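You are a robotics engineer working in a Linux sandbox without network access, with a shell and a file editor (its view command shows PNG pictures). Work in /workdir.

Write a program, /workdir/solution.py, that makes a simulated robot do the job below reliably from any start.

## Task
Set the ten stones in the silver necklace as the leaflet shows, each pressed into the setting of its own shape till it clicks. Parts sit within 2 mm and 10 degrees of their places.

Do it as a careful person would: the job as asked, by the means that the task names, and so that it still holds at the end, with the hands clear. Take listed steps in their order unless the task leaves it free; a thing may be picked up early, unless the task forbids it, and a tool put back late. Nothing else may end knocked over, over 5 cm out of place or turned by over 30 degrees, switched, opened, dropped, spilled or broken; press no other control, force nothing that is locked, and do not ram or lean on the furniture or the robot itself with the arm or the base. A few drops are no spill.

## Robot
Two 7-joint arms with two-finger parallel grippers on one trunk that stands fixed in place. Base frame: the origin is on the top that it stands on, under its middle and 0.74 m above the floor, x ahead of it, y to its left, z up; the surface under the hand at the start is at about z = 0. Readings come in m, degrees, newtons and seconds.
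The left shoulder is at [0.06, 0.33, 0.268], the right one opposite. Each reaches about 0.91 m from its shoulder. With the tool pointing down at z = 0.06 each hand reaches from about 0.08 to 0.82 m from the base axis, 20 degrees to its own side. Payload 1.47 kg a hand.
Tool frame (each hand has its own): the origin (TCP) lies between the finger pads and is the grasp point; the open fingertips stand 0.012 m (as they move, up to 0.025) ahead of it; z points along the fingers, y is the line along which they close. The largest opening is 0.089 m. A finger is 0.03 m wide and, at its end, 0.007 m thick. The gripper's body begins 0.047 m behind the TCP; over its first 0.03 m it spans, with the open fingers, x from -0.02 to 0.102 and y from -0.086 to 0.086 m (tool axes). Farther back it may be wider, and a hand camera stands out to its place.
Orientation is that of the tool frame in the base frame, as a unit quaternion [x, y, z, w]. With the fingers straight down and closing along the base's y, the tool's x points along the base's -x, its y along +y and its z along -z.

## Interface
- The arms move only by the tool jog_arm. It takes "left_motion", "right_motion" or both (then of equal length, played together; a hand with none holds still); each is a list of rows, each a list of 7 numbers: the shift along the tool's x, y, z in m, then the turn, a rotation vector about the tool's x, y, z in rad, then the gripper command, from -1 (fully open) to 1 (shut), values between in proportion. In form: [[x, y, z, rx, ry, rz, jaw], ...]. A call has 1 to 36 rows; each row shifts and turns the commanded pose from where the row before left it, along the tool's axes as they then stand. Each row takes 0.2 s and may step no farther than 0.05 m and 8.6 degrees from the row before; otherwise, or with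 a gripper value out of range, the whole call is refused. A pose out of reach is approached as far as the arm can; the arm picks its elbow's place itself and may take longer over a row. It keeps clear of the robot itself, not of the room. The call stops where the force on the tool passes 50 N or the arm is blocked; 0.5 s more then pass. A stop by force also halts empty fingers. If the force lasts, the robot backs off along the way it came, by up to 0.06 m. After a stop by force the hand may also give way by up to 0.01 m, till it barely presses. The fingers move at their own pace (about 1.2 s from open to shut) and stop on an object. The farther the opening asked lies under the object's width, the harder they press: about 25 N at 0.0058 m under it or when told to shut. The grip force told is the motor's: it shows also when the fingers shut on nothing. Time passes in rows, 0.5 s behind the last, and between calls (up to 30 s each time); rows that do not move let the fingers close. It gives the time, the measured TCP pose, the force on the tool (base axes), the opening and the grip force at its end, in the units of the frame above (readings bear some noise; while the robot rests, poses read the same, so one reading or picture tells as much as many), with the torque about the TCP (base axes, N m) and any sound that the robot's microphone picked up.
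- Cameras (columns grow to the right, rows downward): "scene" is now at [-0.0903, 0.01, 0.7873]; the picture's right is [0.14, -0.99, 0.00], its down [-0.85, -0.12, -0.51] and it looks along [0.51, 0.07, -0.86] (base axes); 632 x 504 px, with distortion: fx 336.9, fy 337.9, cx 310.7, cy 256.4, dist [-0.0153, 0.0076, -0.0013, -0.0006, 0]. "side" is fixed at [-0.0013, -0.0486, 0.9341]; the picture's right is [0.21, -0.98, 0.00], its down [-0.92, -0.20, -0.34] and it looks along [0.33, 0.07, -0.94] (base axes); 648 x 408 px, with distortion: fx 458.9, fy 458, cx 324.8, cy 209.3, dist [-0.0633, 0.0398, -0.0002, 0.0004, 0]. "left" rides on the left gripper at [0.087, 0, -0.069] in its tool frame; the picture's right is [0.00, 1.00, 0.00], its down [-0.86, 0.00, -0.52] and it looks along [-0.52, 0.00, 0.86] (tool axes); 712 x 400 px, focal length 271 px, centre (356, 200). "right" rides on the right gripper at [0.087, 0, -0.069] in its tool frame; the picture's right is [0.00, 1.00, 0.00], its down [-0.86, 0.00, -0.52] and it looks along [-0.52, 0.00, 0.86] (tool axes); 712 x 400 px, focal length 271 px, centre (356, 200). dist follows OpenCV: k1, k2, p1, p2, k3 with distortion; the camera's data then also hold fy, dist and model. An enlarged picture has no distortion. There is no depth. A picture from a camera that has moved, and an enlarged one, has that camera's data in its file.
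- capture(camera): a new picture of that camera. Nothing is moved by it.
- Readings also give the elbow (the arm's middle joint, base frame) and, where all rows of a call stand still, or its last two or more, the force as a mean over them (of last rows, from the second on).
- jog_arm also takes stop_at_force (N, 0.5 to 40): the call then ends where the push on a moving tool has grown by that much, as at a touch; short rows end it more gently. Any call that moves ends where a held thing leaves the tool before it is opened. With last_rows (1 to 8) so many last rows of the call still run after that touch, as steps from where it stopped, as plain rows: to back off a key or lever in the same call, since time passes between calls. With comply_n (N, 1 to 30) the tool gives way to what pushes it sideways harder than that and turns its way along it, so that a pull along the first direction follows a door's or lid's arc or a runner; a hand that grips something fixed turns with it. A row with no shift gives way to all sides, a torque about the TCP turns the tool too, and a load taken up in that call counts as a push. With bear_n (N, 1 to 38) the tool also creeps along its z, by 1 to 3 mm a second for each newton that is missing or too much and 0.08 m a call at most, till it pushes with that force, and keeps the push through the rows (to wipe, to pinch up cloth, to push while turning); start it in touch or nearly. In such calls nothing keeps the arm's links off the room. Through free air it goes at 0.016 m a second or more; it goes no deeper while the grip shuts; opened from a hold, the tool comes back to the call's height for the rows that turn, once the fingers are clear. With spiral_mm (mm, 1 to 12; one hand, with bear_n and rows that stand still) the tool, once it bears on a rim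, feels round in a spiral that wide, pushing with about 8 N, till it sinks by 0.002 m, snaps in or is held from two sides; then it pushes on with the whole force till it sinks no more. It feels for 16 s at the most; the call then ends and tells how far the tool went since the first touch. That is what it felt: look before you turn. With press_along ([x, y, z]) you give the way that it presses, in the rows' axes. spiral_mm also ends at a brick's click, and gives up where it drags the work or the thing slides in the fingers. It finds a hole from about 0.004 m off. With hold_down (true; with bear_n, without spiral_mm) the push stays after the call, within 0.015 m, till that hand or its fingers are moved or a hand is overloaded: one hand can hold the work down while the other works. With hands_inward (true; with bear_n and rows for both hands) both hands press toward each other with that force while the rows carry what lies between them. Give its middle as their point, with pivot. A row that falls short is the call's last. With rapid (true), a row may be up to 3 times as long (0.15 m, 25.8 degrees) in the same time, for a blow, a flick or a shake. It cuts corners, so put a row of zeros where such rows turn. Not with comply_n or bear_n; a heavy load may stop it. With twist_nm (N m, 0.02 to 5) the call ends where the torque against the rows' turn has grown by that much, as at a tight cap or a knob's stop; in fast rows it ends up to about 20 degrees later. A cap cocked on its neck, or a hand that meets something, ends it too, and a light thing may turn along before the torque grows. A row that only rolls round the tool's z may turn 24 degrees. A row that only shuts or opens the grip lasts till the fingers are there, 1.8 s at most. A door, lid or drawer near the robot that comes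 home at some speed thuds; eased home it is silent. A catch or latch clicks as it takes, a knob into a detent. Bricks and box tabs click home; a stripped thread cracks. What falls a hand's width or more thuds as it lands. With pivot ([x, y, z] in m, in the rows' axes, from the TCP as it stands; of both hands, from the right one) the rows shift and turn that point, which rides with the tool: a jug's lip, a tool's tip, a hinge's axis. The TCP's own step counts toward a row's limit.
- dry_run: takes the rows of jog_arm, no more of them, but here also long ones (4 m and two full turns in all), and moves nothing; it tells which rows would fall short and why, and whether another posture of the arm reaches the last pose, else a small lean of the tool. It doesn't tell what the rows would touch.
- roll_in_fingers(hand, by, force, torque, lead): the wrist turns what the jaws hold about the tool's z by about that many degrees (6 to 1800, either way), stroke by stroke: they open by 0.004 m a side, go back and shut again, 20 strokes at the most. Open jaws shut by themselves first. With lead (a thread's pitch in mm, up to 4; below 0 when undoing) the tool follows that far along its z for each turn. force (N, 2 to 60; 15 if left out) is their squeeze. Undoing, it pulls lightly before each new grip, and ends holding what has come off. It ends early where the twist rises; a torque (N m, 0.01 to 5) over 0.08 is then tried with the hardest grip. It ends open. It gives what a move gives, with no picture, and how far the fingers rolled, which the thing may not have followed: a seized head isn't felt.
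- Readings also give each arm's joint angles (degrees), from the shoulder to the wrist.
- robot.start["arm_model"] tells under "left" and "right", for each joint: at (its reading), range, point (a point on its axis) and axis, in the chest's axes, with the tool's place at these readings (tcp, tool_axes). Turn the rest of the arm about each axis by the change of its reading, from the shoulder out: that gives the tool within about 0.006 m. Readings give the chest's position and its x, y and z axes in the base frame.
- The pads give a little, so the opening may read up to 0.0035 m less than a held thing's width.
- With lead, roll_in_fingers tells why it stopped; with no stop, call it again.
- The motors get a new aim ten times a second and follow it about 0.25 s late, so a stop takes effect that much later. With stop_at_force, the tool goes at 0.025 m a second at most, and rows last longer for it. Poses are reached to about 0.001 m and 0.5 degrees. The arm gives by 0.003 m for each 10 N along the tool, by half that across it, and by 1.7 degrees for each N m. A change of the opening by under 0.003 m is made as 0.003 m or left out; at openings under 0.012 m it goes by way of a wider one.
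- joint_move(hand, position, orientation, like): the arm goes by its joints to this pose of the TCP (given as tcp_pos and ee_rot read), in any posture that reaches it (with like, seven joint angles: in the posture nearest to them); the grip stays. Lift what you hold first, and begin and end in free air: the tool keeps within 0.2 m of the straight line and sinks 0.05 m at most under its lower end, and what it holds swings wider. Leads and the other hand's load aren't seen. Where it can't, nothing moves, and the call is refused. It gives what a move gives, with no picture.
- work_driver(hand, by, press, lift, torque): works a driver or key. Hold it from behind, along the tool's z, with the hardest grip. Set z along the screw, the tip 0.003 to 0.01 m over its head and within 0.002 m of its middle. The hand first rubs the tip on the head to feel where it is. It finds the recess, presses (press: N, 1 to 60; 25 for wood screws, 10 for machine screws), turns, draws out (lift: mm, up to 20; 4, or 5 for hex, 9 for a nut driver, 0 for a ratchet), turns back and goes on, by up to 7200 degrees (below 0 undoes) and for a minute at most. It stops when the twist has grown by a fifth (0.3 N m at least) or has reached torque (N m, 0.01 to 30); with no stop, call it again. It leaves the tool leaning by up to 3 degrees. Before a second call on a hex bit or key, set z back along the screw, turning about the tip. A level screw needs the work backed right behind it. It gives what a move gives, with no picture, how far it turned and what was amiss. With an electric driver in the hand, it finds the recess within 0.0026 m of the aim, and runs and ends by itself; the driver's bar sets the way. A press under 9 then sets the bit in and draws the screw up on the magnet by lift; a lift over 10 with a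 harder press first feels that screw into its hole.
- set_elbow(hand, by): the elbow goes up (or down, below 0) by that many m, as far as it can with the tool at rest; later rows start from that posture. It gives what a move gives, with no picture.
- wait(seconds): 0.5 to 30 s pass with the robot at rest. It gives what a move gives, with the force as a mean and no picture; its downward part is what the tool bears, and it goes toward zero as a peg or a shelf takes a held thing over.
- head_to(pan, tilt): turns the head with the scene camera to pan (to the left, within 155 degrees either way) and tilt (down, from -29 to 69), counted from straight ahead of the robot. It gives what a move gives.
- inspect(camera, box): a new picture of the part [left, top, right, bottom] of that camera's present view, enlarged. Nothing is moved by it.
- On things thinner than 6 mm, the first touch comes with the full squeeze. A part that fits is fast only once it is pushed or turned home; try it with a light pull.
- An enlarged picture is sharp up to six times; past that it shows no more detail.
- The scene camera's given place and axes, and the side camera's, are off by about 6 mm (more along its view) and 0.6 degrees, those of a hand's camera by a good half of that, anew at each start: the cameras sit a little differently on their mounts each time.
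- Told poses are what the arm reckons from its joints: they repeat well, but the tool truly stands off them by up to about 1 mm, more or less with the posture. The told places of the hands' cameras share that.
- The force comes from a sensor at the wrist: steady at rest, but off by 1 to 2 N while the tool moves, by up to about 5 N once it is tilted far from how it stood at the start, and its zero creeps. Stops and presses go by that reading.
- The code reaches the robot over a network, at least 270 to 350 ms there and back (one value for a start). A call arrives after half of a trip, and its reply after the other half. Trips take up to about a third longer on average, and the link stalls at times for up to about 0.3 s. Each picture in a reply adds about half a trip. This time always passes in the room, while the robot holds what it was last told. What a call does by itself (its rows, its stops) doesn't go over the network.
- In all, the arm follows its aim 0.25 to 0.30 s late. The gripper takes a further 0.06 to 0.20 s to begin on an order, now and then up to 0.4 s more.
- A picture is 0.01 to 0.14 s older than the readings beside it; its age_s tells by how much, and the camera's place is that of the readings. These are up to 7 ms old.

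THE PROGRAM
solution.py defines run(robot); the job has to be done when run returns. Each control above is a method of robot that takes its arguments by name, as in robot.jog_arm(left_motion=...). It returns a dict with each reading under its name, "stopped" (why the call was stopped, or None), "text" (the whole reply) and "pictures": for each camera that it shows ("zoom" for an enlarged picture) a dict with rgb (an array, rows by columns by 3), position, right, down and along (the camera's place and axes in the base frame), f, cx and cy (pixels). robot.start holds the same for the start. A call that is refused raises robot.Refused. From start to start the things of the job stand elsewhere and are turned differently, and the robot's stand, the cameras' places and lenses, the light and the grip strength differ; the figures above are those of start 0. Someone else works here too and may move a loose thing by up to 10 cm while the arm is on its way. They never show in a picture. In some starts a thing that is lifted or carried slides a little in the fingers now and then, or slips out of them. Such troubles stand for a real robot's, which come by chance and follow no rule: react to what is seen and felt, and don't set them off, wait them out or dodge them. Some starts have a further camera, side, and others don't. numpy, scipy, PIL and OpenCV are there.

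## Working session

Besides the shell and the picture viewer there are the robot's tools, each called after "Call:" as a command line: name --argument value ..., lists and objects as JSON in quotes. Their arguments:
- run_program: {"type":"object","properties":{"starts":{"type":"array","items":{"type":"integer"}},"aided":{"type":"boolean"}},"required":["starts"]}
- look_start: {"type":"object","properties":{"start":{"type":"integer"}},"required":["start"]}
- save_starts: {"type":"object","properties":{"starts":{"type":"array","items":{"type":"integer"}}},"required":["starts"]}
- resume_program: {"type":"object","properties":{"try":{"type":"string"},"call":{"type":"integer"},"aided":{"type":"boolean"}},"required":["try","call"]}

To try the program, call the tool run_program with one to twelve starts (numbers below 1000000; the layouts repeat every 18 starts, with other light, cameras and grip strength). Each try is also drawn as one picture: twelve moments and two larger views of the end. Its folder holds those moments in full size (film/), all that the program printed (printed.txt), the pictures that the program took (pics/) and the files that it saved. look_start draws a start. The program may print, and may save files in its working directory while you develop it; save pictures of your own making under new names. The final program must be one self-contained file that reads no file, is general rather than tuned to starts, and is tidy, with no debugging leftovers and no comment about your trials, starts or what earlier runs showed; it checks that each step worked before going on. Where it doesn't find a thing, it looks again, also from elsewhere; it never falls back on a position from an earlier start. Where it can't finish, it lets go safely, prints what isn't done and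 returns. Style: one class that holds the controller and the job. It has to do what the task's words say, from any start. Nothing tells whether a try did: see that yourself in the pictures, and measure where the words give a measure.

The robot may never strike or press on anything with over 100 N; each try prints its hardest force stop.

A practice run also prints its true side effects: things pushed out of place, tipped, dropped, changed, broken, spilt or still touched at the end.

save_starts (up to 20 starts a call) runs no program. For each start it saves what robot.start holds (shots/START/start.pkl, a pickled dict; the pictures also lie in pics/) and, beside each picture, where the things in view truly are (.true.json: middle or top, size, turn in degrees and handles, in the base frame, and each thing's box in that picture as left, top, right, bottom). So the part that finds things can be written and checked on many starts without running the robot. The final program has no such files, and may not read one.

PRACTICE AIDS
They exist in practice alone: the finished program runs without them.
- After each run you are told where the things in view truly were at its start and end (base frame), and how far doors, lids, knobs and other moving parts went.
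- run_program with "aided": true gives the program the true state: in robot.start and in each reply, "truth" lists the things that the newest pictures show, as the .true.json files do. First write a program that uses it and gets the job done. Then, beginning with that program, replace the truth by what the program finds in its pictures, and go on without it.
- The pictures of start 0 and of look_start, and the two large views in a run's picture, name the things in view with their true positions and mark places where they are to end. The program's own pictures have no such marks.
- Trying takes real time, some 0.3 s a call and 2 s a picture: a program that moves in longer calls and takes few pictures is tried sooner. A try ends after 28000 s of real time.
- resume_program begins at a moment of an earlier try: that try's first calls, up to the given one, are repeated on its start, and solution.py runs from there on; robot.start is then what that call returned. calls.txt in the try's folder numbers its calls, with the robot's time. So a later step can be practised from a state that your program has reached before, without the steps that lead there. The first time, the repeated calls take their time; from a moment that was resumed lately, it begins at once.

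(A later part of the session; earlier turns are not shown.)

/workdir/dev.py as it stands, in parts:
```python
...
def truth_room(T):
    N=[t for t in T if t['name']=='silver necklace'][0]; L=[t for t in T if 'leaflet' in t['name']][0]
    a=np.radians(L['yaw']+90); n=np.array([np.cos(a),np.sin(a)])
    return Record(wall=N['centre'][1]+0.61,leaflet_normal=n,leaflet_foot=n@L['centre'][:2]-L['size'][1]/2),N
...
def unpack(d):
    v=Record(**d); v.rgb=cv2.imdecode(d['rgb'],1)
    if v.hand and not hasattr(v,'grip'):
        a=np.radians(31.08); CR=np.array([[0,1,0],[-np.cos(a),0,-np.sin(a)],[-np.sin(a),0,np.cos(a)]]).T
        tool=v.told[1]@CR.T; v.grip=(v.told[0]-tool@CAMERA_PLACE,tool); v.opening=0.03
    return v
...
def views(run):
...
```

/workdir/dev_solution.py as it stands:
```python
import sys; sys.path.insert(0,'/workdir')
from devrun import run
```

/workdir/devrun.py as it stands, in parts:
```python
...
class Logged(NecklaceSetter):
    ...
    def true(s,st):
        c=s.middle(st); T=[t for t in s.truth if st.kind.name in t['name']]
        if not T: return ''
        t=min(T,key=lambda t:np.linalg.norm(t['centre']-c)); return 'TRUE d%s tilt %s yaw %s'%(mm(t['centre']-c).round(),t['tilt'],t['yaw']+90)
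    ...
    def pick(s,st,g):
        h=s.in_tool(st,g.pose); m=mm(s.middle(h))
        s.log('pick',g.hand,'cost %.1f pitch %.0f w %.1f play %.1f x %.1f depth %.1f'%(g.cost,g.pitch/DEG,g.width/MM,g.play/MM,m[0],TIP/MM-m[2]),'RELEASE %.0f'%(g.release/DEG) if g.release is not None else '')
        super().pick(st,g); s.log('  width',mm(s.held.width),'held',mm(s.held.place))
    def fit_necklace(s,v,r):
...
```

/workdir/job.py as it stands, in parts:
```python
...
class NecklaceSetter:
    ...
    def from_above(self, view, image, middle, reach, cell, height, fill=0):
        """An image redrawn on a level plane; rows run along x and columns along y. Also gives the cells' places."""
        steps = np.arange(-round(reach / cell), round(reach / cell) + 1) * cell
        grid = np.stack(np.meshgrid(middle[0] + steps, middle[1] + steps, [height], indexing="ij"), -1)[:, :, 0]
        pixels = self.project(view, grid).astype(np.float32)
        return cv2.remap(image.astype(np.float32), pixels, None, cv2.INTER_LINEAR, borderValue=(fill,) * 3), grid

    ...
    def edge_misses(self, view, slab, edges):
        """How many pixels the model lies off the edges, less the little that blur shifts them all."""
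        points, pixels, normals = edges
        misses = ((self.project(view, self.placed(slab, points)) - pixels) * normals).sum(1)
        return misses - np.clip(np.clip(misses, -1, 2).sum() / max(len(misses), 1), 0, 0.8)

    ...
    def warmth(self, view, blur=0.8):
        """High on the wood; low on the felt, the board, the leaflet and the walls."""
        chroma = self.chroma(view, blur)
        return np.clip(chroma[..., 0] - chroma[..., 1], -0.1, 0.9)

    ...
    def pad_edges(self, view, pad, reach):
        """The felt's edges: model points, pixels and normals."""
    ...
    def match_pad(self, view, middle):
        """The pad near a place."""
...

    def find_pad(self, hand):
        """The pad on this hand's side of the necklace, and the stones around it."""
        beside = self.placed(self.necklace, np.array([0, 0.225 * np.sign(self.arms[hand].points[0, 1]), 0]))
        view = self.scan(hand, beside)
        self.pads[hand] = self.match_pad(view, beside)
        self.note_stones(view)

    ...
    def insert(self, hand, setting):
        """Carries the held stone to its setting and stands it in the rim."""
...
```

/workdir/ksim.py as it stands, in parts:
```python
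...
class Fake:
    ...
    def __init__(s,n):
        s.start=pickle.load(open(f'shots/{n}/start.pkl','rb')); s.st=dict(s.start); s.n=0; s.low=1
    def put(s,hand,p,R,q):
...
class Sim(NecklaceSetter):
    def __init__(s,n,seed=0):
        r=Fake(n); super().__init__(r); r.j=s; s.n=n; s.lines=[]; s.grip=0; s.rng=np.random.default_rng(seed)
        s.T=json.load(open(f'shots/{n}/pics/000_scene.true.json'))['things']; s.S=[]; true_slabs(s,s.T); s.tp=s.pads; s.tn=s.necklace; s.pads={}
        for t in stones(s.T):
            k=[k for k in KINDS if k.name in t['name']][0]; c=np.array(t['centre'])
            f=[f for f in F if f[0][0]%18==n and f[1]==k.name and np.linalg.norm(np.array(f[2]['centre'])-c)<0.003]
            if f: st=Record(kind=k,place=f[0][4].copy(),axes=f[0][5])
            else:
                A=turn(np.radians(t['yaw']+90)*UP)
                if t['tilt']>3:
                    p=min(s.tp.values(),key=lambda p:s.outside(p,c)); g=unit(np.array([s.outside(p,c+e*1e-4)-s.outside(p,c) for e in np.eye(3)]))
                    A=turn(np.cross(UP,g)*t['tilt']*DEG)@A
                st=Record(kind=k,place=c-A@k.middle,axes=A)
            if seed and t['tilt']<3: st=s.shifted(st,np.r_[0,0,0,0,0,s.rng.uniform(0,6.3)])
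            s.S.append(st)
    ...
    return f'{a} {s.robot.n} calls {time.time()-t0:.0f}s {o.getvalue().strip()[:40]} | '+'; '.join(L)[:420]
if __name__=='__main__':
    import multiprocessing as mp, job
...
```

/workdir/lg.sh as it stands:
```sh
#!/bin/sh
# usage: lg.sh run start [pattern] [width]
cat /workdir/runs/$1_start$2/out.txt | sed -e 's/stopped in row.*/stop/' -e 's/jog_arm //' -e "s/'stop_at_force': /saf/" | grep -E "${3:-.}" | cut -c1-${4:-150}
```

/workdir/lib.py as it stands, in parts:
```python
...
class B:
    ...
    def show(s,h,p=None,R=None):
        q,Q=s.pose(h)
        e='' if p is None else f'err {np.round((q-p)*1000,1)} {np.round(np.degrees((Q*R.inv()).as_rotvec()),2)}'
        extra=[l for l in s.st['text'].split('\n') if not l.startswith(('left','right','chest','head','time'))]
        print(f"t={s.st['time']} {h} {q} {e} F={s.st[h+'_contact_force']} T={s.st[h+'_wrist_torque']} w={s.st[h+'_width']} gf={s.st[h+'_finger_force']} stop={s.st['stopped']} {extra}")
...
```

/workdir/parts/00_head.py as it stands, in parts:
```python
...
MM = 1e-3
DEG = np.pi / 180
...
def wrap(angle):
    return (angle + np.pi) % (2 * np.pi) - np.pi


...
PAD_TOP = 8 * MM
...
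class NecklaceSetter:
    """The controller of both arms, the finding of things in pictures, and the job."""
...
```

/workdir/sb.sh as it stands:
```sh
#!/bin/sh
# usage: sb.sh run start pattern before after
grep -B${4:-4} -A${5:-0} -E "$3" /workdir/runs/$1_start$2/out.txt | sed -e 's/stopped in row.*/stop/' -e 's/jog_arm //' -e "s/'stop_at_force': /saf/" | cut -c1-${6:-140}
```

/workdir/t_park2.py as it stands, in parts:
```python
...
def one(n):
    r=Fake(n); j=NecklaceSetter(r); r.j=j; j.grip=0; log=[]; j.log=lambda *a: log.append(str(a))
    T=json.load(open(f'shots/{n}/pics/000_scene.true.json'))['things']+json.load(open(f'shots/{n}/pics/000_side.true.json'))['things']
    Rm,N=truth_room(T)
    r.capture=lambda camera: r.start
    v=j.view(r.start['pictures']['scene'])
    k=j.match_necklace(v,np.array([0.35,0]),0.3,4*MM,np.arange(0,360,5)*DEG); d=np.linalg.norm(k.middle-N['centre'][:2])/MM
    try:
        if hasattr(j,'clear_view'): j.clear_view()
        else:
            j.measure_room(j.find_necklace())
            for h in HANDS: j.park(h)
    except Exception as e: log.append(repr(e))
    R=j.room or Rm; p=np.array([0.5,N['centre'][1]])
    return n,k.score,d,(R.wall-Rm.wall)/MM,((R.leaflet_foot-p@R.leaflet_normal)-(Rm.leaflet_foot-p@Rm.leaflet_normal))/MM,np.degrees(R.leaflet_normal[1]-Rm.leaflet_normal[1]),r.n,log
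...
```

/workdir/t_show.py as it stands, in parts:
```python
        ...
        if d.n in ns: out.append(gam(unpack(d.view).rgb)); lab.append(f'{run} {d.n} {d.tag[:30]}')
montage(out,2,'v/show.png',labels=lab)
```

Call:
run_program --starts '[2000,2001,2002,2003,2004,2005,2006,2007,2008,2009,2010,2011]'

```text
start 2000: the program ran to its end; ended at 848 s after 499 calls; force stops 0; side effects: none; picture: runs/032_start2000/film.png
truly, at the start (base frame, m): large oval turquoise middle [0.427, 0.178, 0.007], turned 117.0 degrees; amber drop middle [0.344, -0.188, 0.014], turned -75.0 degrees; oval amethyst middle [0.27, -0.118, 0.006], turned -85.0 degrees; oval amethyst middle [0.404, 0.315, 0.014], turned -123.0 degrees; square jade middle [0.273, 0.253, 0.014], turned -77.0 degrees; square jade middle [0.386, -0.235, 0.014], turned -90.0 degrees; six-sided lapis middle [0.338, -0.233, 0.014], turned -16.0 degrees; six-sided lapis middle [0.216, 0.309, 0.006], turned 88.0 degrees; round carnelian middle [0.248, 0.217, 0.014], turned 14.0 degrees; round carnelian middle [0.423, -0.277, 0.006], turned -169.0 degrees; necklace leaflet middle [0.608, -0.054, 0.133], turned -92.0 degrees; silver necklace middle [0.36, 0.02, 0.013], turned -90.0 degrees; grey stone pad middle [0.33, -0.205, 0.004], turned -90.0 degrees; cream stone pad middle [0.325, 0.266, 0.004], turned -93.0 degrees
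truly, at the end (base frame, m): large oval turquoise middle [0.306, 0.02, 0.028], turned 89.0 degrees; amber drop middle [0.264, 0.02, 0.028], turned -90.0 degrees; oval amethyst middle [0.317, 0.058, 0.028], turned 88.0 degrees; oval amethyst middle [0.317, -0.018, 0.028], turned -89.0 degrees; square jade middle [0.337, 0.085, 0.027], turned -90.0 degrees; square jade middle [0.337, -0.045, 0.027], turned 0.0 degrees; six-sided lapis middle [0.364, -0.061, 0.028], turned -30.0 degrees; six-sided lapis middle [0.364, 0.101, 0.028], turned 90.0 degrees; round carnelian middle [0.395, 0.107, 0.028], turned 4.0 degrees; round carnelian middle [0.395, -0.067, 0.028], turned 178.0 degrees
All ten stones are set.

start 2001: the program ran to its end; ended at 712 s after 429 calls; force stops 0; side effects: none; picture: runs/032_start2001/film.png
truly, at the start (base frame, m): large oval turquoise middle [0.411, 0.176, 0.012], turned 82.0 degrees; amber drop middle [0.368, -0.188, 0.014], turned 157.0 degrees; oval amethyst middle [0.35, -0.257, 0.014], turned 158.0 degrees; oval amethyst middle [0.356, 0.322, 0.006], turned 27.0 degrees; square jade middle [0.354, 0.194, 0.014], turned -145.0 degrees; square jade middle [0.404, -0.246, 0.014], turned -65.0 degrees; six-sided lapis middle [0.339, -0.132, 0.006], turned 40.0 degrees; six-sided lapis middle [0.413, 0.319, 0.006], turned 93.0 degrees; round carnelian middle [0.228, 0.278, 0.006], turned -44.0 degrees; round carnelian middle [0.263, -0.172, 0.006], turned 133.0 degrees; necklace leaflet middle [0.605, -0.068, 0.133], turned -87.0 degrees; silver necklace middle [0.36, 0.02, 0.013], turned -90.0 degrees; cream stone pad middle [0.33, 0.245, 0.004], turned -90.0 degrees; grey stone pad middle [0.34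, -0.243, 0.004], turned -65.0 degrees
truly, at the end (base frame, m): large oval turquoise middle [0.306, 0.02, 0.028], turned 90.0 degrees; amber drop middle [0.264, 0.02, 0.028], turned -90.0 degrees; oval amethyst middle [0.317, -0.018, 0.028], turned -88.0 degrees; oval amethyst middle [0.317, 0.058, 0.028], turned 90.0 degrees; square jade middle [0.337, 0.085, 0.027], turned -180.0 degrees; square jade middle [0.337, -0.045, 0.027], turned 90.0 degrees; six-sided lapis middle [0.364, -0.061, 0.028], turned 30.0 degrees; six-sided lapis middle [0.364, 0.101, 0.028], turned 90.0 degrees; round carnelian middle [0.395, 0.107, 0.028], turned 54.0 degrees; round carnelian middle [0.395, -0.067, 0.028], turned 158.0 degrees
All ten stones are set.

start 2002: the program ran to its end; ended at 881 s after 514 calls; force stops 0; side effects: none; picture: runs/032_start2002/film.png
truly, at the start (base frame, m): large oval turquoise middle [0.337, 0.134, 0.015], turned -58.0 degrees; amber drop middle [0.272, -0.256, 0.014], turned 40.0 degrees; oval amethyst middle [0.284, -0.301, 0.014], turned -2.0 degrees; oval amethyst middle [0.373, 0.188, 0.011], turned -77.0 degrees; square jade middle [0.275, 0.153, 0.014], turned -105.0 degrees; square jade middle [0.336, -0.285, 0.014], turned -90.0 degrees; six-sided lapis middle [0.237, -0.197, 0.014], turned -10.0 degrees; six-sided lapis middle [0.292, 0.271, 0.006], turned -132.0 degrees; round carnelian middle [0.193, 0.269, 0.006], turned -39.0 degrees; round carnelian middle [0.38, -0.197, 0.006], turned -88.0 degrees; necklace leaflet middle [0.576, -0.017, 0.133], turned -88.0 degrees; grey stone pad middle [0.28, -0.255, 0.004], turned -90.0 degrees; cream stone pad middle [0.28, 0.195, 0.004], turned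 -90.0 degrees; silver necklace middle [0.31, -0.03, 0.013], turned -90.0 degrees
truly, at the end (base frame, m): large oval turquoise middle [0.256, -0.03, 0.028], turned -92.0 degrees; amber drop middle [0.214, -0.03, 0.028], turned -90.0 degrees; oval amethyst middle [0.267, -0.068, 0.028], turned 92.0 degrees; oval amethyst middle [0.267, 0.008, 0.028], turned -90.0 degrees; square jade middle [0.287, 0.035, 0.027], turned -180.0 degrees; square jade middle [0.287, -0.095, 0.027], turned -90.0 degrees; six-sided lapis middle [0.314, -0.111, 0.028], turned -151.0 degrees; six-sided lapis middle [0.314, 0.051, 0.028], turned -90.0 degrees; round carnelian middle [0.345, -0.117, 0.028], turned -64.0 degrees; round carnelian middle [0.345, 0.057, 0.028], turned -176.0 degrees
Setback: the lapis has turned in the fingers
All ten stones are set.

start 2003: the program ran to its end; ended at 883 s after 523 calls; force stops 0; side effects: none; picture: runs/032_start2003/film.png
truly, at the start (base frame, m): large oval turquoise middle [0.286, 0.215, 0.015], turned -90.0 degrees; amber drop middle [0.24, -0.239, 0.014], turned -119.0 degrees; oval amethyst middle [0.204, -0.141, 0.014], turned 67.0 degrees; oval amethyst middle [0.131, 0.171, 0.006], turned -178.0 degrees; square jade middle [0.232, 0.22, 0.014], turned 162.0 degrees; square jade middle [0.291, -0.243, 0.014], turned -97.0 degrees; six-sided lapis middle [0.206, -0.186, 0.014], turned 114.0 degrees; six-sided lapis middle [0.177, 0.283, 0.014], turned 119.0 degrees; round carnelian middle [0.33, 0.207, 0.006], turned 41.0 degrees; round carnelian middle [0.178, -0.276, 0.007], turned -9.0 degrees; necklace leaflet middle [0.533, 0.039, 0.133], turned -90.0 degrees; silver necklace middle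 [0.26, 0.02, 0.013], turned -90.0 degrees; cream stone pad middle [0.23, 0.245, 0.004], turned -90.0 degrees; grey stone pad middle [0.239, -0.206, 0.004], turned -97.0 degrees
truly, at the end (base frame, m): large oval turquoise middle [0.206, 0.02, 0.028], turned -91.0 degrees; amber drop middle [0.164, 0.02, 0.028], turned -90.0 degrees; oval amethyst middle [0.217, -0.018, 0.028], turned 91.0 degrees; oval amethyst middle [0.217, 0.058, 0.028], turned 90.0 degrees; square jade middle [0.237, 0.085, 0.027], turned -179.0 degrees; square jade middle [0.237, -0.045, 0.027], turned 180.0 degrees; six-sided lapis middle [0.264, -0.061, 0.028], turned 90.0 degrees; six-sided lapis middle [0.264, 0.101, 0.028], turned -150.0 degrees; round carnelian middle [0.295, 0.107, 0.028], turned 136.0 degrees; round carnelian middle [0.295, -0.067, 0.028], turned -126.0 degrees
Setback: the right arm was stopped: stopped (right hand): the held thing left the tool
All ten stones are set.

start 2004: the program ran to its end; ended at 836 s after 505 calls; force stops 0; side effects: none; picture: runs/032_start2004/film.png
truly, at the start (base frame, m): large oval turquoise middle [0.381, 0.147, 0.012], turned 76.0 degrees; amber drop middle [0.246, -0.252, 0.014], turned 100.0 degrees; oval amethyst middle [0.233, -0.302, 0.014], turned -109.0 degrees; oval amethyst middle [0.184, 0.16, 0.006], turned -162.0 degrees; square jade middle [0.307, 0.178, 0.014], turned 137.0 degrees; square jade middle [0.345, -0.291, 0.014], turned -84.0 degrees; six-sided lapis middle [0.287, -0.195, 0.009], turned 22.0 degrees; six-sided lapis middle [0.238, 0.271, 0.006], turned 52.0 degrees; round carnelian middle [0.185, 0.26, 0.006], turned 179.0 degrees; round carnelian middle [0.208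, -0.182, 0.006], turned -161.0 degrees; necklace leaflet middle [0.563, 0.031, 0.133], turned -90.0 degrees; grey stone pad middle [0.286, -0.266, 0.004], turned -84.0 degrees; silver necklace middle [0.31, -0.03, 0.013], turned -90.0 degrees; cream stone pad middle [0.283, 0.19, 0.004], turned -86.0 degrees
truly, at the end (base frame, m): large oval turquoise middle [0.256, -0.03, 0.028], turned -91.0 degrees; amber drop middle [0.214, -0.03, 0.028], turned -90.0 degrees; oval amethyst middle [0.267, -0.068, 0.028], turned -90.0 degrees; oval amethyst middle [0.267, 0.008, 0.028], turned 89.0 degrees; square jade middle [0.287, 0.035, 0.027], turned 180.0 degrees; square jade middle [0.287, -0.095, 0.027], turned 0.0 degrees; six-sided lapis middle [0.314, -0.111, 0.028], turned 150.0 degrees; six-sided lapis middle [0.314, 0.051, 0.028], turned 30.0 degrees; round carnelian middle [0.345, 0.057, 0.028], turned -150.0 degrees; round carnelian middle [0.345, -0.117, 0.028], turned 168.0 degrees
All ten stones are set.

start 2005: the program ran to its end; ended at 788 s after 483 calls; force stops 0; side effects: none; picture: runs/032_start2005/film.png
truly, at the start (base frame, m): large oval turquoise middle [0.343, 0.258, 0.015], turned 154.0 degrees; amber drop middle [0.219, -0.251, 0.014], turned -49.0 degrees; oval amethyst middle [0.272, -0.302, 0.014], turned 10.0 degrees; oval amethyst middle [0.379, 0.263, 0.014], turned -105.0 degrees; square jade middle [0.3, 0.119, 0.006], turned -135.0 degrees; square jade middle [0.335, -0.277, 0.014], turned -88.0 degrees; six-sided lapis middle [0.298, -0.256, 0.014], turned 49.0 degrees; six-sided lapis middle [0.181, 0.183, 0.006], turned 102.0 degrees; round carnelian middle [0.184, 0.26, 0.006], turned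 113.0 degrees; round carnelian middle [0.208, -0.206, 0.014], turned 142.0 degrees; necklace leaflet middle [0.558, -0.036, 0.133], turned -93.0 degrees; silver necklace middle [0.31, -0.03, 0.013], turned -90.0 degrees; grey stone pad middle [0.278, -0.249, 0.004], turned -88.0 degrees; cream stone pad middle [0.298, 0.204, 0.004], turned -88.0 degrees
truly, at the end (base frame, m): large oval turquoise middle [0.256, -0.03, 0.028], turned 91.0 degrees; amber drop middle [0.214, -0.03, 0.028], turned -90.0 degrees; oval amethyst middle [0.267, -0.068, 0.028], turned 90.0 degrees; oval amethyst middle [0.267, 0.008, 0.028], turned -89.0 degrees; square jade middle [0.287, 0.035, 0.027], turned -180.0 degrees; square jade middle [0.287, -0.095, 0.027], turned -180.0 degrees; six-sided lapis middle [0.314, -0.111, 0.028], turned -150.0 degrees; six-sided lapis middle [0.314, 0.051, 0.028], turned 88.0 degrees; round carnelian middle [0.345, 0.057, 0.028], turned 160.0 degrees; round carnelian middle [0.345, -0.117, 0.028], turned 67.0 degrees
Setback: the amber is not where it was
Setback: the right arm was stopped: stopped (right hand): the held thing left the tool
Setback: the lapis does not enter its setting
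All ten stones are set.

start 2006: the program ran to its end; ended at 1031 s after 627 calls; force stops 0; side effects: none; picture: runs/032_start2006/film.png
truly, at the start (base frame, m): large oval turquoise middle [0.201, 0.183, 0.015], turned -63.0 degrees; amber drop middle [0.213, -0.253, 0.014], turned -47.0 degrees; oval amethyst middle [0.175, -0.278, 0.014], turned -35.0 degrees; oval amethyst middle [0.132, 0.135, 0.01], turned -71.0 degrees; square jade middle [0.226, 0.135, 0.014], turned -36.0 degrees; square jade middle [0.296, -0.329, 0.014], turned -79.0 degrees; six-sided lapis middle [0.269, -0.216, 0.006], turned 67.0 degrees; six-sided lapis middle [0.308, 0.217, 0.006], turned -98.0 degrees; round carnelian middle [0.262, 0.211, 0.007], turned -179.0 degrees; round carnelian middle [0.325, -0.316, 0.014], turned -162.0 degrees; necklace leaflet middle [0.51, -0.111, 0.133], turned -91.0 degrees; cream stone pad middle [0.227, 0.136, 0.004], turned -88.0 degrees; grey stone pad middle [0.235, -0.31, 0.004], turned -79.0 degrees; silver necklace middle [0.26, -0.08, 0.013], turned -90.0 degrees
truly, at the end (base frame, m): large oval turquoise middle [0.206, -0.08, 0.028], turned -91.0 degrees; amber drop middle [0.164, -0.08, 0.028], turned -90.0 degrees; oval amethyst middle [0.217, -0.118, 0.028], turned -90.0 degrees; oval amethyst middle [0.217, -0.042, 0.028], turned 90.0 degrees; square jade middle [0.237, -0.015, 0.027], turned -180.0 degrees; square jade middle [0.237, -0.145, 0.027], turned 0.0 degrees; six-sided lapis middle [0.264, 0.001, 0.028], turned 30.0 degrees; six-sided lapis middle [0.264, -0.161, 0.028], turned -150.0 degrees; round carnelian middle [0.295, 0.007, 0.028], turned 86.0 degrees; round carnelian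 middle [0.295, -0.167, 0.028], turned -155.0 degrees
Setback: the jade does not enter its setting
Setback: the left arm was stopped: stopped (left hand): the held thing left the tool
All ten stones are set.

start 2007: the program ran to its end; ended at 993 s after 580 calls; force stops 0; side effects: none; picture: runs/032_start2007/film.png
truly, at the start (base frame, m): large oval turquoise middle [0.376, 0.179, 0.012], turned -95.0 degrees; amber drop middle [0.268, -0.259, 0.014], turned -85.0 degrees; oval amethyst middle [0.224, -0.285, 0.014], turned -115.0 degrees; oval amethyst middle [0.349, 0.279, 0.006], turned 113.0 degrees; square jade middle [0.266, 0.135, 0.014], turned -170.0 degrees; square jade middle [0.336, -0.285, 0.014], turned -90.0 degrees; six-sided lapis middle [0.276, -0.2, 0.014], turned -153.0 degrees; six-sided lapis middle [0.232, 0.272, 0.006], turned -84.0 degrees; round carnelian middle [0.315, 0.236, 0.014], turned -82.0 degrees; round carnelian middle [0.379, -0.288, 0.006], turned -65.0 degrees; necklace leaflet middle [0.57, 0.058, 0.133], turned -87.0 degrees; cream stone pad middle [0.28, 0.195, 0.004], turned -90.0 degrees; silver necklace middle [0.31, -0.03, 0.013], turned -90.0 degrees; grey stone pad middle [0.28, -0.255, 0.004], turned -90.0 degrees
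truly, at the end (base frame, m): large oval turquoise middle [0.256, -0.03, 0.028], turned 90.0 degrees; amber drop middle [0.214, -0.03, 0.028], turned -90.0 degrees; oval amethyst middle [0.267, -0.068, 0.028], turned -91.0 degrees; oval amethyst middle [0.267, 0.008, 0.028], turned 89.0 degrees; square jade middle [0.287, 0.035, 0.027], turned -90.0 degrees; square jade middle [0.287, -0.095, 0.027], turned -90.0 degrees; six-sided lapis middle [0.314, -0.111, 0.028], turned 150.0 degrees; six-sided lapis middle [0.314, 0.051, 0.028], turned -90.0 degrees; round carnelian middle [0.345, 0.057, 0.028], turned 9.0 degrees; round carnelian middle [0.345, -0.117, 0.028], turned 34.0 degrees
Setback: the amethyst does not enter its setting
All ten stones are set.

start 2008: the program ran to its end; ended at 847 s after 508 calls; force stops 0; side effects: none; picture: runs/032_start2008/film.png
truly, at the start (base frame, m): large oval turquoise middle [0.396, 0.137, 0.015], turned 172.0 degrees; amber drop middle [0.324, -0.192, 0.014], turned 33.0 degrees; oval amethyst middle [0.274, -0.279, 0.014], turned -116.0 degrees; oval amethyst middle [0.247, 0.238, 0.014], turned 18.0 degrees; square jade middle [0.333, 0.14, 0.014], turned -83.0 degrees; square jade middle [0.386, -0.28, 0.014], turned -91.0 degrees; six-sided lapis middle [0.335, -0.234, 0.014], turned -9.0 degrees; six-sided lapis middle [0.292, 0.271, 0.006], turned -5.0 degrees; round carnelian middle [0.399, 0.255, 0.014], turned 27.0 degrees; round carnelian middle [0.333, -0.338, 0.006], turned -33.0 degrees; cream stone pad middle [0.334, 0.194, 0.004], turned -89.0 degrees; silver necklace middle [0.36, -0.03, 0.013], turned -90.0 degrees; grey stone pad middle [0.331, -0.25, 0.004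], turned -91.0 degrees; necklace leaflet middle [0.633, 0.011, 0.133], turned -90.0 degrees
truly, at the end (base frame, m): large oval turquoise middle [0.306, -0.03, 0.028], turned 89.0 degrees; amber drop middle [0.264, -0.03, 0.028], turned -90.0 degrees; oval amethyst middle [0.317, -0.068, 0.028], turned -89.0 degrees; oval amethyst middle [0.317, 0.008, 0.028], turned -92.0 degrees; square jade middle [0.337, 0.035, 0.027], turned 0.0 degrees; square jade middle [0.337, -0.095, 0.027], turned 0.0 degrees; six-sided lapis middle [0.364, -0.111, 0.028], turned -30.0 degrees; six-sided lapis middle [0.364, 0.051, 0.028], turned 30.0 degrees; round carnelian middle [0.395, 0.057, 0.028], turned -36.0 degrees; round carnelian middle [0.395, -0.117, 0.028], turned -101.0 degrees
Setback: the carnelian is not where it was
All ten stones are set.

start 2009: the program ran to its end; ended at 819 s after 467 calls; force stops 0; side effects: none; picture: runs/032_start2009/film.png
truly, at the start (base frame, m): large oval turquoise middle [0.347, 0.219, 0.015], turned -90.0 degrees; amber drop middle [0.297, -0.246, 0.014], turned -179.0 degrees; oval amethyst middle [0.269, -0.136, 0.011], turned -159.0 degrees; oval amethyst middle [0.208, 0.236, 0.014], turned -93.0 degrees; square jade middle [0.298, 0.195, 0.014], turned 154.0 degrees; square jade middle [0.336, -0.235, 0.014], turned -90.0 degrees; six-sided lapis middle [0.248, -0.192, 0.014], turned -53.0 degrees; six-sided lapis middle [0.278, 0.321, 0.006], turned 107.0 degrees; round carnelian middle [0.375, 0.3, 0.014], turned -143.0 degrees; round carnelian middle [0.381, -0.215, 0.006], turned -162.0 degrees; necklace leaflet middle [0.558, 0.009, 0.133], turned -91.0 degrees; silver necklace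 middle [0.31, 0.02, 0.013], turned -90.0 degrees; cream stone pad middle [0.291, 0.249, 0.004], turned -90.0 degrees; grey stone pad middle [0.28, -0.205, 0.004], turned -90.0 degrees
truly, at the end (base frame, m): large oval turquoise middle [0.256, 0.02, 0.028], turned -91.0 degrees; amber drop middle [0.214, 0.02, 0.028], turned -90.0 degrees; oval amethyst middle [0.267, -0.018, 0.028], turned -88.0 degrees; oval amethyst middle [0.267, 0.058, 0.028], turned -91.0 degrees; square jade middle [0.287, 0.085, 0.027], turned 180.0 degrees; square jade middle [0.287, -0.045, 0.027], turned -90.0 degrees; six-sided lapis middle [0.314, -0.061, 0.028], turned -150.0 degrees; six-sided lapis middle [0.314, 0.101, 0.028], turned 90.0 degrees; round carnelian middle [0.345, 0.107, 0.028], turned 80.0 degrees; round carnelian middle [0.345, -0.067, 0.028], turned -116.0 degrees
All ten stones are set.

start 2010: the program ran to its end; ended at 999 s after 604 calls; force stops 0; side effects: none; picture: runs/032_start2010/film.png
truly, at the start (base frame, m): large oval turquoise middle [0.317, 0.154, 0.015], turned 21.0 degrees; amber drop middle [0.281, -0.181, 0.01], turned 6.0 degrees; oval amethyst middle [0.227, -0.264, 0.014], turned -141.0 degrees; oval amethyst middle [0.221, 0.27, 0.006], turned 126.0 degrees; square jade middle [0.224, 0.166, 0.014], turned 38.0 degrees; square jade middle [0.286, -0.285, 0.014], turned -90.0 degrees; six-sided lapis middle [0.179, -0.276, 0.014], turned 7.0 degrees; six-sided lapis middle [0.322, 0.267, 0.006], turned 166.0 degrees; round carnelian middle [0.13, 0.133, 0.006], turned -147.0 degrees; round carnelian middle [0.216, -0.33, 0.006], turned 11.0 degrees; necklace leaflet middle [0.514, 0.038, 0.133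], turned -88.0 degrees; grey stone pad middle [0.23, -0.255, 0.004], turned -90.0 degrees; silver necklace middle [0.26, -0.03, 0.013], turned -90.0 degrees; cream stone pad middle [0.23, 0.195, 0.004], turned -90.0 degrees
truly, at the end (base frame, m): large oval turquoise middle [0.206, -0.03, 0.028], turned -90.0 degrees; amber drop middle [0.164, -0.03, 0.028], turned -90.0 degrees; oval amethyst middle [0.217, 0.008, 0.028], turned -90.0 degrees; oval amethyst middle [0.217, -0.068, 0.028], turned 90.0 degrees; square jade middle [0.237, 0.035, 0.027], turned 90.0 degrees; square jade middle [0.237, -0.095, 0.027], turned -90.0 degrees; six-sided lapis middle [0.264, -0.111, 0.028], turned -90.0 degrees; six-sided lapis middle [0.264, 0.051, 0.028], turned -30.0 degrees; round carnelian middle [0.295, 0.057, 0.028], turned 128.0 degrees; round carnelian middle [0.295, -0.117, 0.028], turned 15.0 degrees
Setback: the right arm was stopped: stopped (right hand): the held thing left the tool
Setback: the fingers do not get down beside the amethyst
Setback: the amethyst is not where it was
Setback: the fingers do not get down beside the lapis
Setback: the fingers do not get down beside the carnelian
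Setback: the fingers do not get down beside the carnelian
Setback: the fingers do not get down beside the carnelian
Setback: the fingers do not get down beside the carnelian
All ten stones are set.

start 2011: the program ran to its end; ended at 864 s after 538 calls; force stops 0; side effects: none; picture: runs/032_start2011/film.png
truly, at the start (base frame, m): large oval turquoise middle [0.394, 0.224, 0.015], turned -99.0 degrees; amber drop middle [0.356, -0.186, 0.014], turned -54.0 degrees; oval amethyst middle [0.36, -0.139, 0.01], turned -41.0 degrees; oval amethyst middle [0.298, 0.305, 0.014], turned 136.0 degrees; square jade middle [0.267, 0.23, 0.014], turned -90.0 degrees; square jade middle [0.391, -0.242, 0.014], turned -95.0 degrees; six-sided lapis middle [0.299, -0.24, 0.014], turned 104.0 degrees; six-sided lapis middle [0.365, 0.316, 0.009], turned -149.0 degrees; round carnelian middle [0.228, 0.222, 0.006], turned 151.0 degrees; round carnelian middle [0.461, -0.196, 0.007], turned 85.0 degrees; cream stone pad middle [0.33, 0.245, 0.004], turned -90.0 degrees; silver necklace middle [0.36, 0.02, 0.013], turned -90.0 degrees; grey stone pad middle [0.337, -0.208, 0.004], turned -95.0 degrees; necklace leaflet middle [0.631, 0.007, 0.133], turned -90.0 degrees
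truly, at the end (base frame, m): large oval turquoise middle [0.306, 0.02, 0.028], turned -90.0 degrees; amber drop middle [0.264, 0.02, 0.028], turned -90.0 degrees; oval amethyst middle [0.317, 0.058, 0.028], turned -91.0 degrees; oval amethyst middle [0.317, -0.018, 0.028], turned 88.0 degrees; square jade middle [0.337, 0.085, 0.027], turned -90.0 degrees; square jade middle [0.337, -0.045, 0.027], turned 0.0 degrees; six-sided lapis middle [0.364, -0.061, 0.028], turned 90.0 degrees; six-sided lapis middle [0.364, 0.101, 0.028], turned -30.0 degrees; round carnelian middle [0.395, 0.107, 0.028], turned -30.0 degrees; round carnelian middle [0.395, -0.067, 0.028], turned -9.0 degrees
Setback: the fingers did not close on the jade
Setback: the jade is not where it was
Setback: the carnelian does not enter its setting
All ten stones are set.
```

View /workdir/runs/032_start2010/film.png

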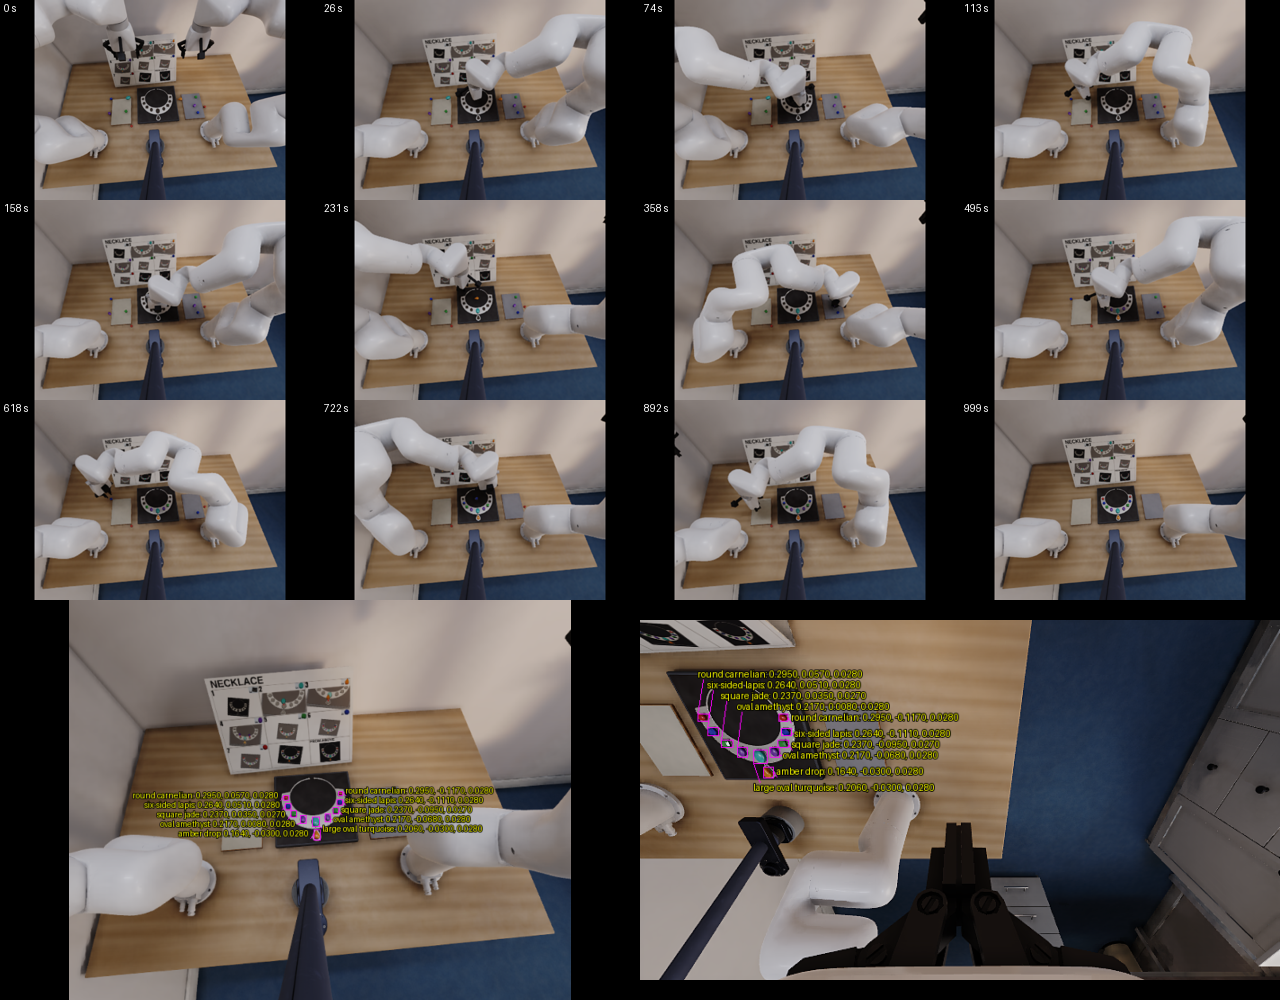

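```bash
cd /workdir; ls runs/032_start2010 runs/032_start2010/film; sed -n '500,512p' runs/032_start2010/calls.txt | cut -c1-220
```

```text
runs/032_start2010:
calls.txt
film
film.png
pics
printed.txt
solution.py

runs/032_start2010/film:
00_0s.png
01_26s.png
02_74s.png
03_113s.png
04_158s.png
05_231s.png
06_358s.png
07_495s.png
08_618s.png
09_722s.png
10_892s.png
11_999s.png
500 832.2 s inspect
501 835.0 s joint_move
502 835.3 s inspect
503 837.3 s joint_move
504 839.0 s joint_move
505 839.3 s inspect
506 842.4 s jog_arm
507 844.3 s joint_move
508 844.6 s inspect
509 847.1 s jog_arm
510 849.0 s jog_arm
511 850.7 s jog_arm
512 852.2 s joint_move
```

```bash
cd /workdir && cp dev_solution.py solution.py && sed -i "s/        super().pick(st,g); s.log('  width'/        try: super().pick(st,g)\n        except Setback: s.log('  missed by',mm(s.pose(g.hand)[0]-g.pose[0]),'aim',mm(s.aim[g.hand][0]-g.pose[0]),'at',mm(g.pose[0]),'heading %.0f'%(g.heading\/DEG%360),np.degrees(s.joints(g.hand)).round(),'room',mm(s.clearance(g.hand,s.joints(g.hand)))); raise\n        s.log('  width'/" devrun.py && python -c "import devrun"
```

```text
(no output)
```

Call:
run_program --starts '[2010]' --aided true

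```text
start 2010: the program ran to its end; ended at 957 s after 574 calls; force stops 0; side effects: none; picture: runs/033_start2010/film.png
truly, at the start (base frame, m): large oval turquoise middle [0.317, 0.154, 0.015], turned 21.0 degrees; amber drop middle [0.281, -0.181, 0.01], turned 6.0 degrees; oval amethyst middle [0.227, -0.264, 0.014], turned -141.0 degrees; oval amethyst middle [0.221, 0.27, 0.006], turned 126.0 degrees; square jade middle [0.224, 0.166, 0.014], turned 38.0 degrees; square jade middle [0.286, -0.285, 0.014], turned -90.0 degrees; six-sided lapis middle [0.179, -0.276, 0.014], turned 7.0 degrees; six-sided lapis middle [0.322, 0.267, 0.006], turned 166.0 degrees; round carnelian middle [0.13, 0.133, 0.006], turned -147.0 degrees; round carnelian middle [0.216, -0.33, 0.006], turned 11.0 degrees; necklace leaflet middle [0.514, 0.038, 0.133], turned -88.0 degrees; grey stone pad middle [0.23, -0.255, 0.004], turned -90.0 degrees; silver necklace middle [0.26, -0.03, 0.013], turned -90.0 degrees; cream stone pad middle [0.23, 0.195, 0.004], turned -90.0 degrees
truly, at the end (base frame, m): large oval turquoise middle [0.206, -0.03, 0.028], turned -90.0 degrees; amber drop middle [0.164, -0.03, 0.028], turned -90.0 degrees; oval amethyst middle [0.217, -0.068, 0.028], turned -89.0 degrees; oval amethyst middle [0.217, 0.008, 0.028], turned 91.0 degrees; square jade middle [0.237, 0.035, 0.027], turned 0.0 degrees; square jade middle [0.237, -0.095, 0.027], turned -90.0 degrees; six-sided lapis middle [0.264, -0.111, 0.028], turned -90.0 degrees; six-sided lapis middle [0.264, 0.051, 0.028], turned -150.0 degrees; round carnelian middle [0.295, 0.057, 0.028], turned -66.0 degrees; round carnelian middle [0.295, -0.117, 0.028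], turned 8.0 degrees
Setback: the fingers do not get down beside the amethyst
Setback: the fingers do not get down beside the amethyst
Setback: the fingers do not get down beside the amethyst
Setback: the fingers do not get down beside the amethyst
All ten stones are set.
```

```bash
cd /workdir && ./lg.sh 033 2010 "HEIGHT|ready" 900; ./sb.sh 033 2010 "not get down" 5 0 190;  ./lg.sh 033 2010 "pick|width" 120
```

```text
47 84s HEIGHT {'right': -0.4, 'left': 0.3}
47 84s ready namespace(middle=array([ 0.2596, -0.0304]), yaw=np.float64(-0.0029709316918631597), half=array([0.1225, 0.125 ]), top=0.02, rise=np.float64(-3.08715384030319e-05), score=np.float32(0.7836507)) {'right': namespace(middle=array([ 0.23  , -0.2539]), yaw=np.float64(-0.005556944611047799), half=array([0.0875, 0.0625]), top=0.008, rise=np.float64(-8.725345805249501e-10)), 'left': namespace(middle=array([0.0389, 0.3383]), yaw=np.float64(-0.3292562118824215), half=array([0.0875, 0.0625]), top=0.008, rise=np.float64(7.665582189670258e-08))} namespace(wall=np.float64(0.5775797711192867), leaflet_normal=array([0.9994, 0.0349]), leaflet_foot=np.float64(0.42055343959141733)) {'right': array([ 0.5 ,  2.7 , -6.8 ,  0.06,  0.19,  0.22]), 'left': array([-1.9 ,  0.8 , -5.9 ,  0.03,  0.01,  0.05])} [('jade', array([220., 165.,   7.])), ('lapi', array([321., 266.,   7.])), ('amet', array([222.,
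155 264s pose right amethyst [222.  270.3  -0. ] tilt 0 yaw 36 sup 0.86 patch 2.4 lead 11.8 TRUE d[-1. -0.  0.] tilt 0 yaw 216.0
155 264s pick right cost 2.7 pitch 0 w 16.1 play 0.1 x 0.0 depth 2.8 
159 272s   refit [-0.9 -0.5  0. ] spin 0.1 sup 0.90 patch 1.3 TRUE d[ 0. -0. -0.] tilt 0 yaw 216.0
161 275s     {saf3} z 33.0 [0.2, 0.0, 1.0] stop
161 277s   missed by [-1.1  0.2  4.8] aim [-1.1  0.2  4.8] at [222.  270.3  28.6] heading 29 [74. 43.  2. 88. -2. 49. 47.] room [26.5]
161 277s SETBACK the fingers do not get down beside the amethyst work_on/pick/pick
--
169 287s pose right amethyst [221.8 270.1  -0.1] tilt 0 yaw -144 sup 0.86 patch 2.9 lead 12.1 TRUE d[-1. -0.  0.] tilt 0 yaw 216.0
169 287s pick right cost 3.5 pitch 0 w 16.0 play 0.0 x 0.0 depth 2.8 
174 299s   refit [ 0.3  0.3 -0. ] spin -0.2 sup 0.92 patch 2.1 TRUE d[-0. -0.  0.] tilt 0 yaw 216.0
176 302s     {saf3} z 33.0 [0.8, 0.6, 1.2] stop
176 304s   missed by [-0.4  0.6  4.8] aim [-0.4  0.6  4.8] at [221.8 270.1  28.6] heading 216 [  55.   46.   26.   88.  -24.   52. -127.] room [26.]
176 304s SETBACK the fingers do not get down beside the amethyst work_on/pick/pick
--
185 317s pose right amethyst [221.6 270.5  -0.1] tilt 0 yaw -143 sup 0.87 patch 2.5 lead 12.4 TRUE d[-1. -0.  0.] tilt 0 yaw 216.0
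185 317s pick right cost 2.5 pitch 0 w 22.0 play 0.7 x 0.0 depth 4.8 RELEASE 0
189 329s   refit [0.4 0.3 0. ] spin -0.9 sup 0.86 patch 3.0 TRUE d[-0.  0. -0.] tilt 0 yaw 216.0
191 332s     {saf3} z 32.6 [0.5, 0.3, 0.8] stop
191 333s   missed by [-0.2 -0.4  6.4] aim [-0.2 -0.4  6.4] at [221.6 270.5  26.6] heading 307 [ 75.  43.  -0.  88.   0.  49. 128.] room [24.9]
191 333s SETBACK the fingers do not get down beside the amethyst work_on/pick/pick
--
199 346s pose right amethyst [221.6 270.3  -0.2] tilt 0 yaw -144 sup 0.85 patch 2.7 lead 12.4 TRUE d[-1. -0.  0.] tilt 0 yaw 216.0
199 346s pick right cost 2.7 pitch 0 w 17.0 play 1.0 x 0.0 depth 4.8 RELEASE 0
203 359s   refit [-0.5  0.1 -0. ] spin 0.6 sup 0.90 patch 1.4 TRUE d[-0.  0. -0.] tilt 0 yaw 216.0
205 362s     {saf3} z 32.5 [0.3, -0.2, 1.1] stop
205 364s   missed by [-0.8 -0.   6.3] aim [-0.8 -0.   6.3] at [221.6 270.3  26.6] heading 59 [74. 43.  1. 88. -1. 49. 17.] room [20.5]
205 364s SETBACK the fingers do not get down beside the amethyst work_on/pick/pick
59 102s pick right cost 3.3 pitch 0 w 23.0 play -0.0 x 0.0 depth 3.8 
66 116s   width 22.8 held [ 0.4 -0.  28.6]
97 165s pick left cost 2.9 pitch 20 w 18.0 play 0.0 x -3.0 depth 3.5 RELEASE 0
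103 184s   width 18.0 held [ 1.9  0.  28.5]
117 204s pick right cost 3.6 pitch 0 w 18.0 play 0.0 x -0.0 depth 3.3 
129 228s   width 18.0 held [-4.6 -0.  29. ]
155 264s pick right cost 2.7 pitch 0 w 16.1 play 0.1 x 0.0 depth 2.8 
161 277s SETBACK the fingers do not get down beside the amethyst work_on/pick/pick
169 287s pick right cost 3.5 pitch 0 w 16.0 play 0.0 x 0.0 depth 2.8 
176 304s SETBACK the fingers do not get down beside the amethyst work_on/pick/pick
185 317s pick right cost 2.5 pitch 0 w 22.0 play 0.7 x 0.0 depth 4.8 RELEASE 0
191 333s SETBACK the fingers do not get down beside the amethyst work_on/pick/pick
199 346s pick right cost 2.7 pitch 0 w 17.0 play 1.0 x 0.0 depth 4.8 RELEASE 0
205 364s SETBACK the fingers do not get down beside the amethyst work_on/pick/pick
234 409s pick right cost 6.5 pitch 0 w 20.0 play 2.2 x -10.0 depth 4.8 RELEASE 0
241 427s   width 20.0 held [-10.1   0.   26.9]
258 452s pick right cost 3.5 pitch 0 w 16.1 play 0.1 x 0.0 depth 2.8 
264 463s   width 16.0 held [ 0.1  0.  28.9]
295 511s pick left cost 2.4 pitch 0 w 16.0 play 0.0 x 0.0 depth 2.8 
302 525s   width 16.0 held [-0.4  0.  28.6]
334 572s pick right cost 3.3 pitch 0 w 16.0 play 0.0 x 0.0 depth 2.3 
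341 585s   width 16.0 held [-0.2  0.  28.6]
370 630s pick left cost 2.7 pitch 0 w 19.2 play 0.1 x 0.0 depth 2.3 
377 642s   width 19.2 held [-0.2 -0.  29.3]
409 690s pick right cost 4.5 pitch 0 w 15.6 play 0.0 x -6.0 depth 2.8 
416 702s   width 15.6 held [-6.  -0.  28.6]
448 751s pick left cost 4.6 pitch -20 w 15.6 play -0.0 x 5.4 depth 2.7 RELEASE -20
455 770s   width 15.6 held [ 7.2  0.  28.8]
469 792s pick left cost 3.1 pitch 0 w 15.6 play 0.0 x -0.0 depth 2.8 
476 803s   width 15.6 held [ 0.1 -0.  29.1]
507 848s pick right cost 2.4 pitch 0 w 14.0 play 0.0 x 6.0 depth 2.8 
513 859s   width 14.0 held [ 5.4 -0.  28.6]
543 907s pick left cost 5.0 pitch 0 w 14.0 play 0.0 x -8.0 depth 2.8 
551 922s   width 14.0 held [-8.1  0.  29.1]
```

```bash
cd /workdir && export OMP_NUM_THREADS=1 OPENBLAS_NUM_THREADS=1 && cat > t_pad.py <<'E'
from dev import *
import os,re
def padviews():
    if os.path.exists('padviews.pkl'): out=pickle.load(open('padviews.pkl','rb'))
    else: out={}
    for f in sorted(glob.glob('runs/*/views.pkl')):
        run=f.split('/')[1]
        if run in out or run<'020': continue
        out[run]=[]
        for d in views(run):
            if 'find_pad' in d.tag and len(out[run])<2: out[run].append(d)
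            if len(out[run])==2: break
    pickle.dump(out,open('padviews.pkl','wb')); return out
def setup(run,d):
    n=int(run.split('start')[1])%18
    class R: start=pickle.load(open(f'shots/{n}/start.pkl','rb'))
    j=NecklaceSetter(R); T=json.load(open(f'shots/{n}/pics/000_scene.true.json'))['things']+json.load(open(f'shots/{n}/pics/000_side.true.json'))['things']
    j.room=truth_room(T)[0]; j.necklace=d.necklace; j.white=d.white
    t=min([t for t in T if 'pad' in t['name']],key=lambda t:np.linalg.norm(t['centre']-d.middle))
    return j,t
if __name__=='__main__':
    for run,D in padviews().items():
        o=[]
        for d in D:
            j,t=setup(run,d); v=unpack(d.view); bm=j.best_match; S=[]
            def spy(*a): r=bm(*a); S.append(r[0]); return r
            j.best_match=spy
            try:
                p=j.match_pad(v,d.middle); e=j.pad_edges(v,p,1.5*MM); m=j.edge_misses(v,p,e)
                o.append('%s s%.2f d%.0f a%.0f e%d'%(t['name'][:5],S[0],np.linalg.norm(p.middle-t['centre'][:2])/MM,wrap(2*(p.yaw-np.radians(t['yaw']+90)))/2/DEG,(np.abs(m)<1.5).sum()))
            except Setback: o.append('%s s%.2f none'%(t['name'][:5],S[0]))
        print(run,' | '.join(o))
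E
python t_pad.py; python - <<'E'
import sys; sys.path.insert(0,'/workdir')
from t_pad import *
d=padviews()['033_start2010'][1]; j,t=setup('033_start2010',d); v=unpack(d.view)
w,g=j.from_above(v,j.warmth(v),d.middle,0.3,1.5*MM,PAD_TOP,0); c,_=j.from_above(v,v.rgb,d.middle,0.3,1.5*MM,PAD_TOP,0)
im=np.hstack([c[::-1,::-1,::-1],np.repeat(w[::-1,::-1,None]*280,3,2)]).clip(0,255).astype(np.uint8); cv2.imwrite('v/show.png',im)
E
```

```text
020_start37 grey  s0.45 d2 a0 e155 | cream s0.39 d0 a1 e144
020_start39 grey  s0.38 d2 a1 e142 | cream s0.30 d1 a0 e154
020_start40 grey  s0.40 d1 a-0 e156 | cream s0.34 d3 a0 e147
020_start41 grey  s0.34 d1 a0 e155 | cream s0.33 d1 a0 e140
020_start48 grey  s0.45 d3 a-0 e160 | cream s0.32 d0 a0 e150
020_start52 grey  s0.42 d2 a0 e160 | cream s0.37 d1 a0 e127
021_start52 
022_start52 
023_start42 grey  s0.33 d1 a-0 e156 | cream s0.29 d1 a0 e140
023_start43 grey  s0.36 d1 a0 e156 | cream s0.32 d0 a-0 e147
023_start45 grey  s0.44 d0 a0 e158 | cream s0.33 d0 a0 e115
023_start46 grey  s0.45 d2 a0 e157 | cream s0.35 d1 a0 e137
023_start47 grey  s0.31 d1 a0 e155 | cream s0.31 d2 a-0 e149
023_start49 grey  s0.36 d2 a0 e156 | cream s0.26 d1 a0 e147
024_start43 
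025_start45 
026_start36 grey  s0.47 d1 a-0 e160 | cream s0.38 d1 a-0 e146
026_start38 grey  s0.41 d2 a-0 e160 | cream s0.33 d1 a0 e152
026_start43 grey  s0.36 d1 a0 e156 | cream s0.32 d1 a-0 e147
026_start44 grey  s0.35 d1 a-1 e146 | cream s0.34 d2 a-0 e134
026_start50 grey  s0.36 d1 a0 e160 | cream s0.29 d1 a-0 e144
026_start51 grey  s0.35 d2 a0 e160 | cream s0.33 d2 a-0 e151
026_start53 grey  s0.47 d2 a-1 e156 | cream s0.37 d1 a0 e146
033_start2010 grey  s0.43 d1 a-0 e160 | cream s0.33 d239 a-19 e75
```

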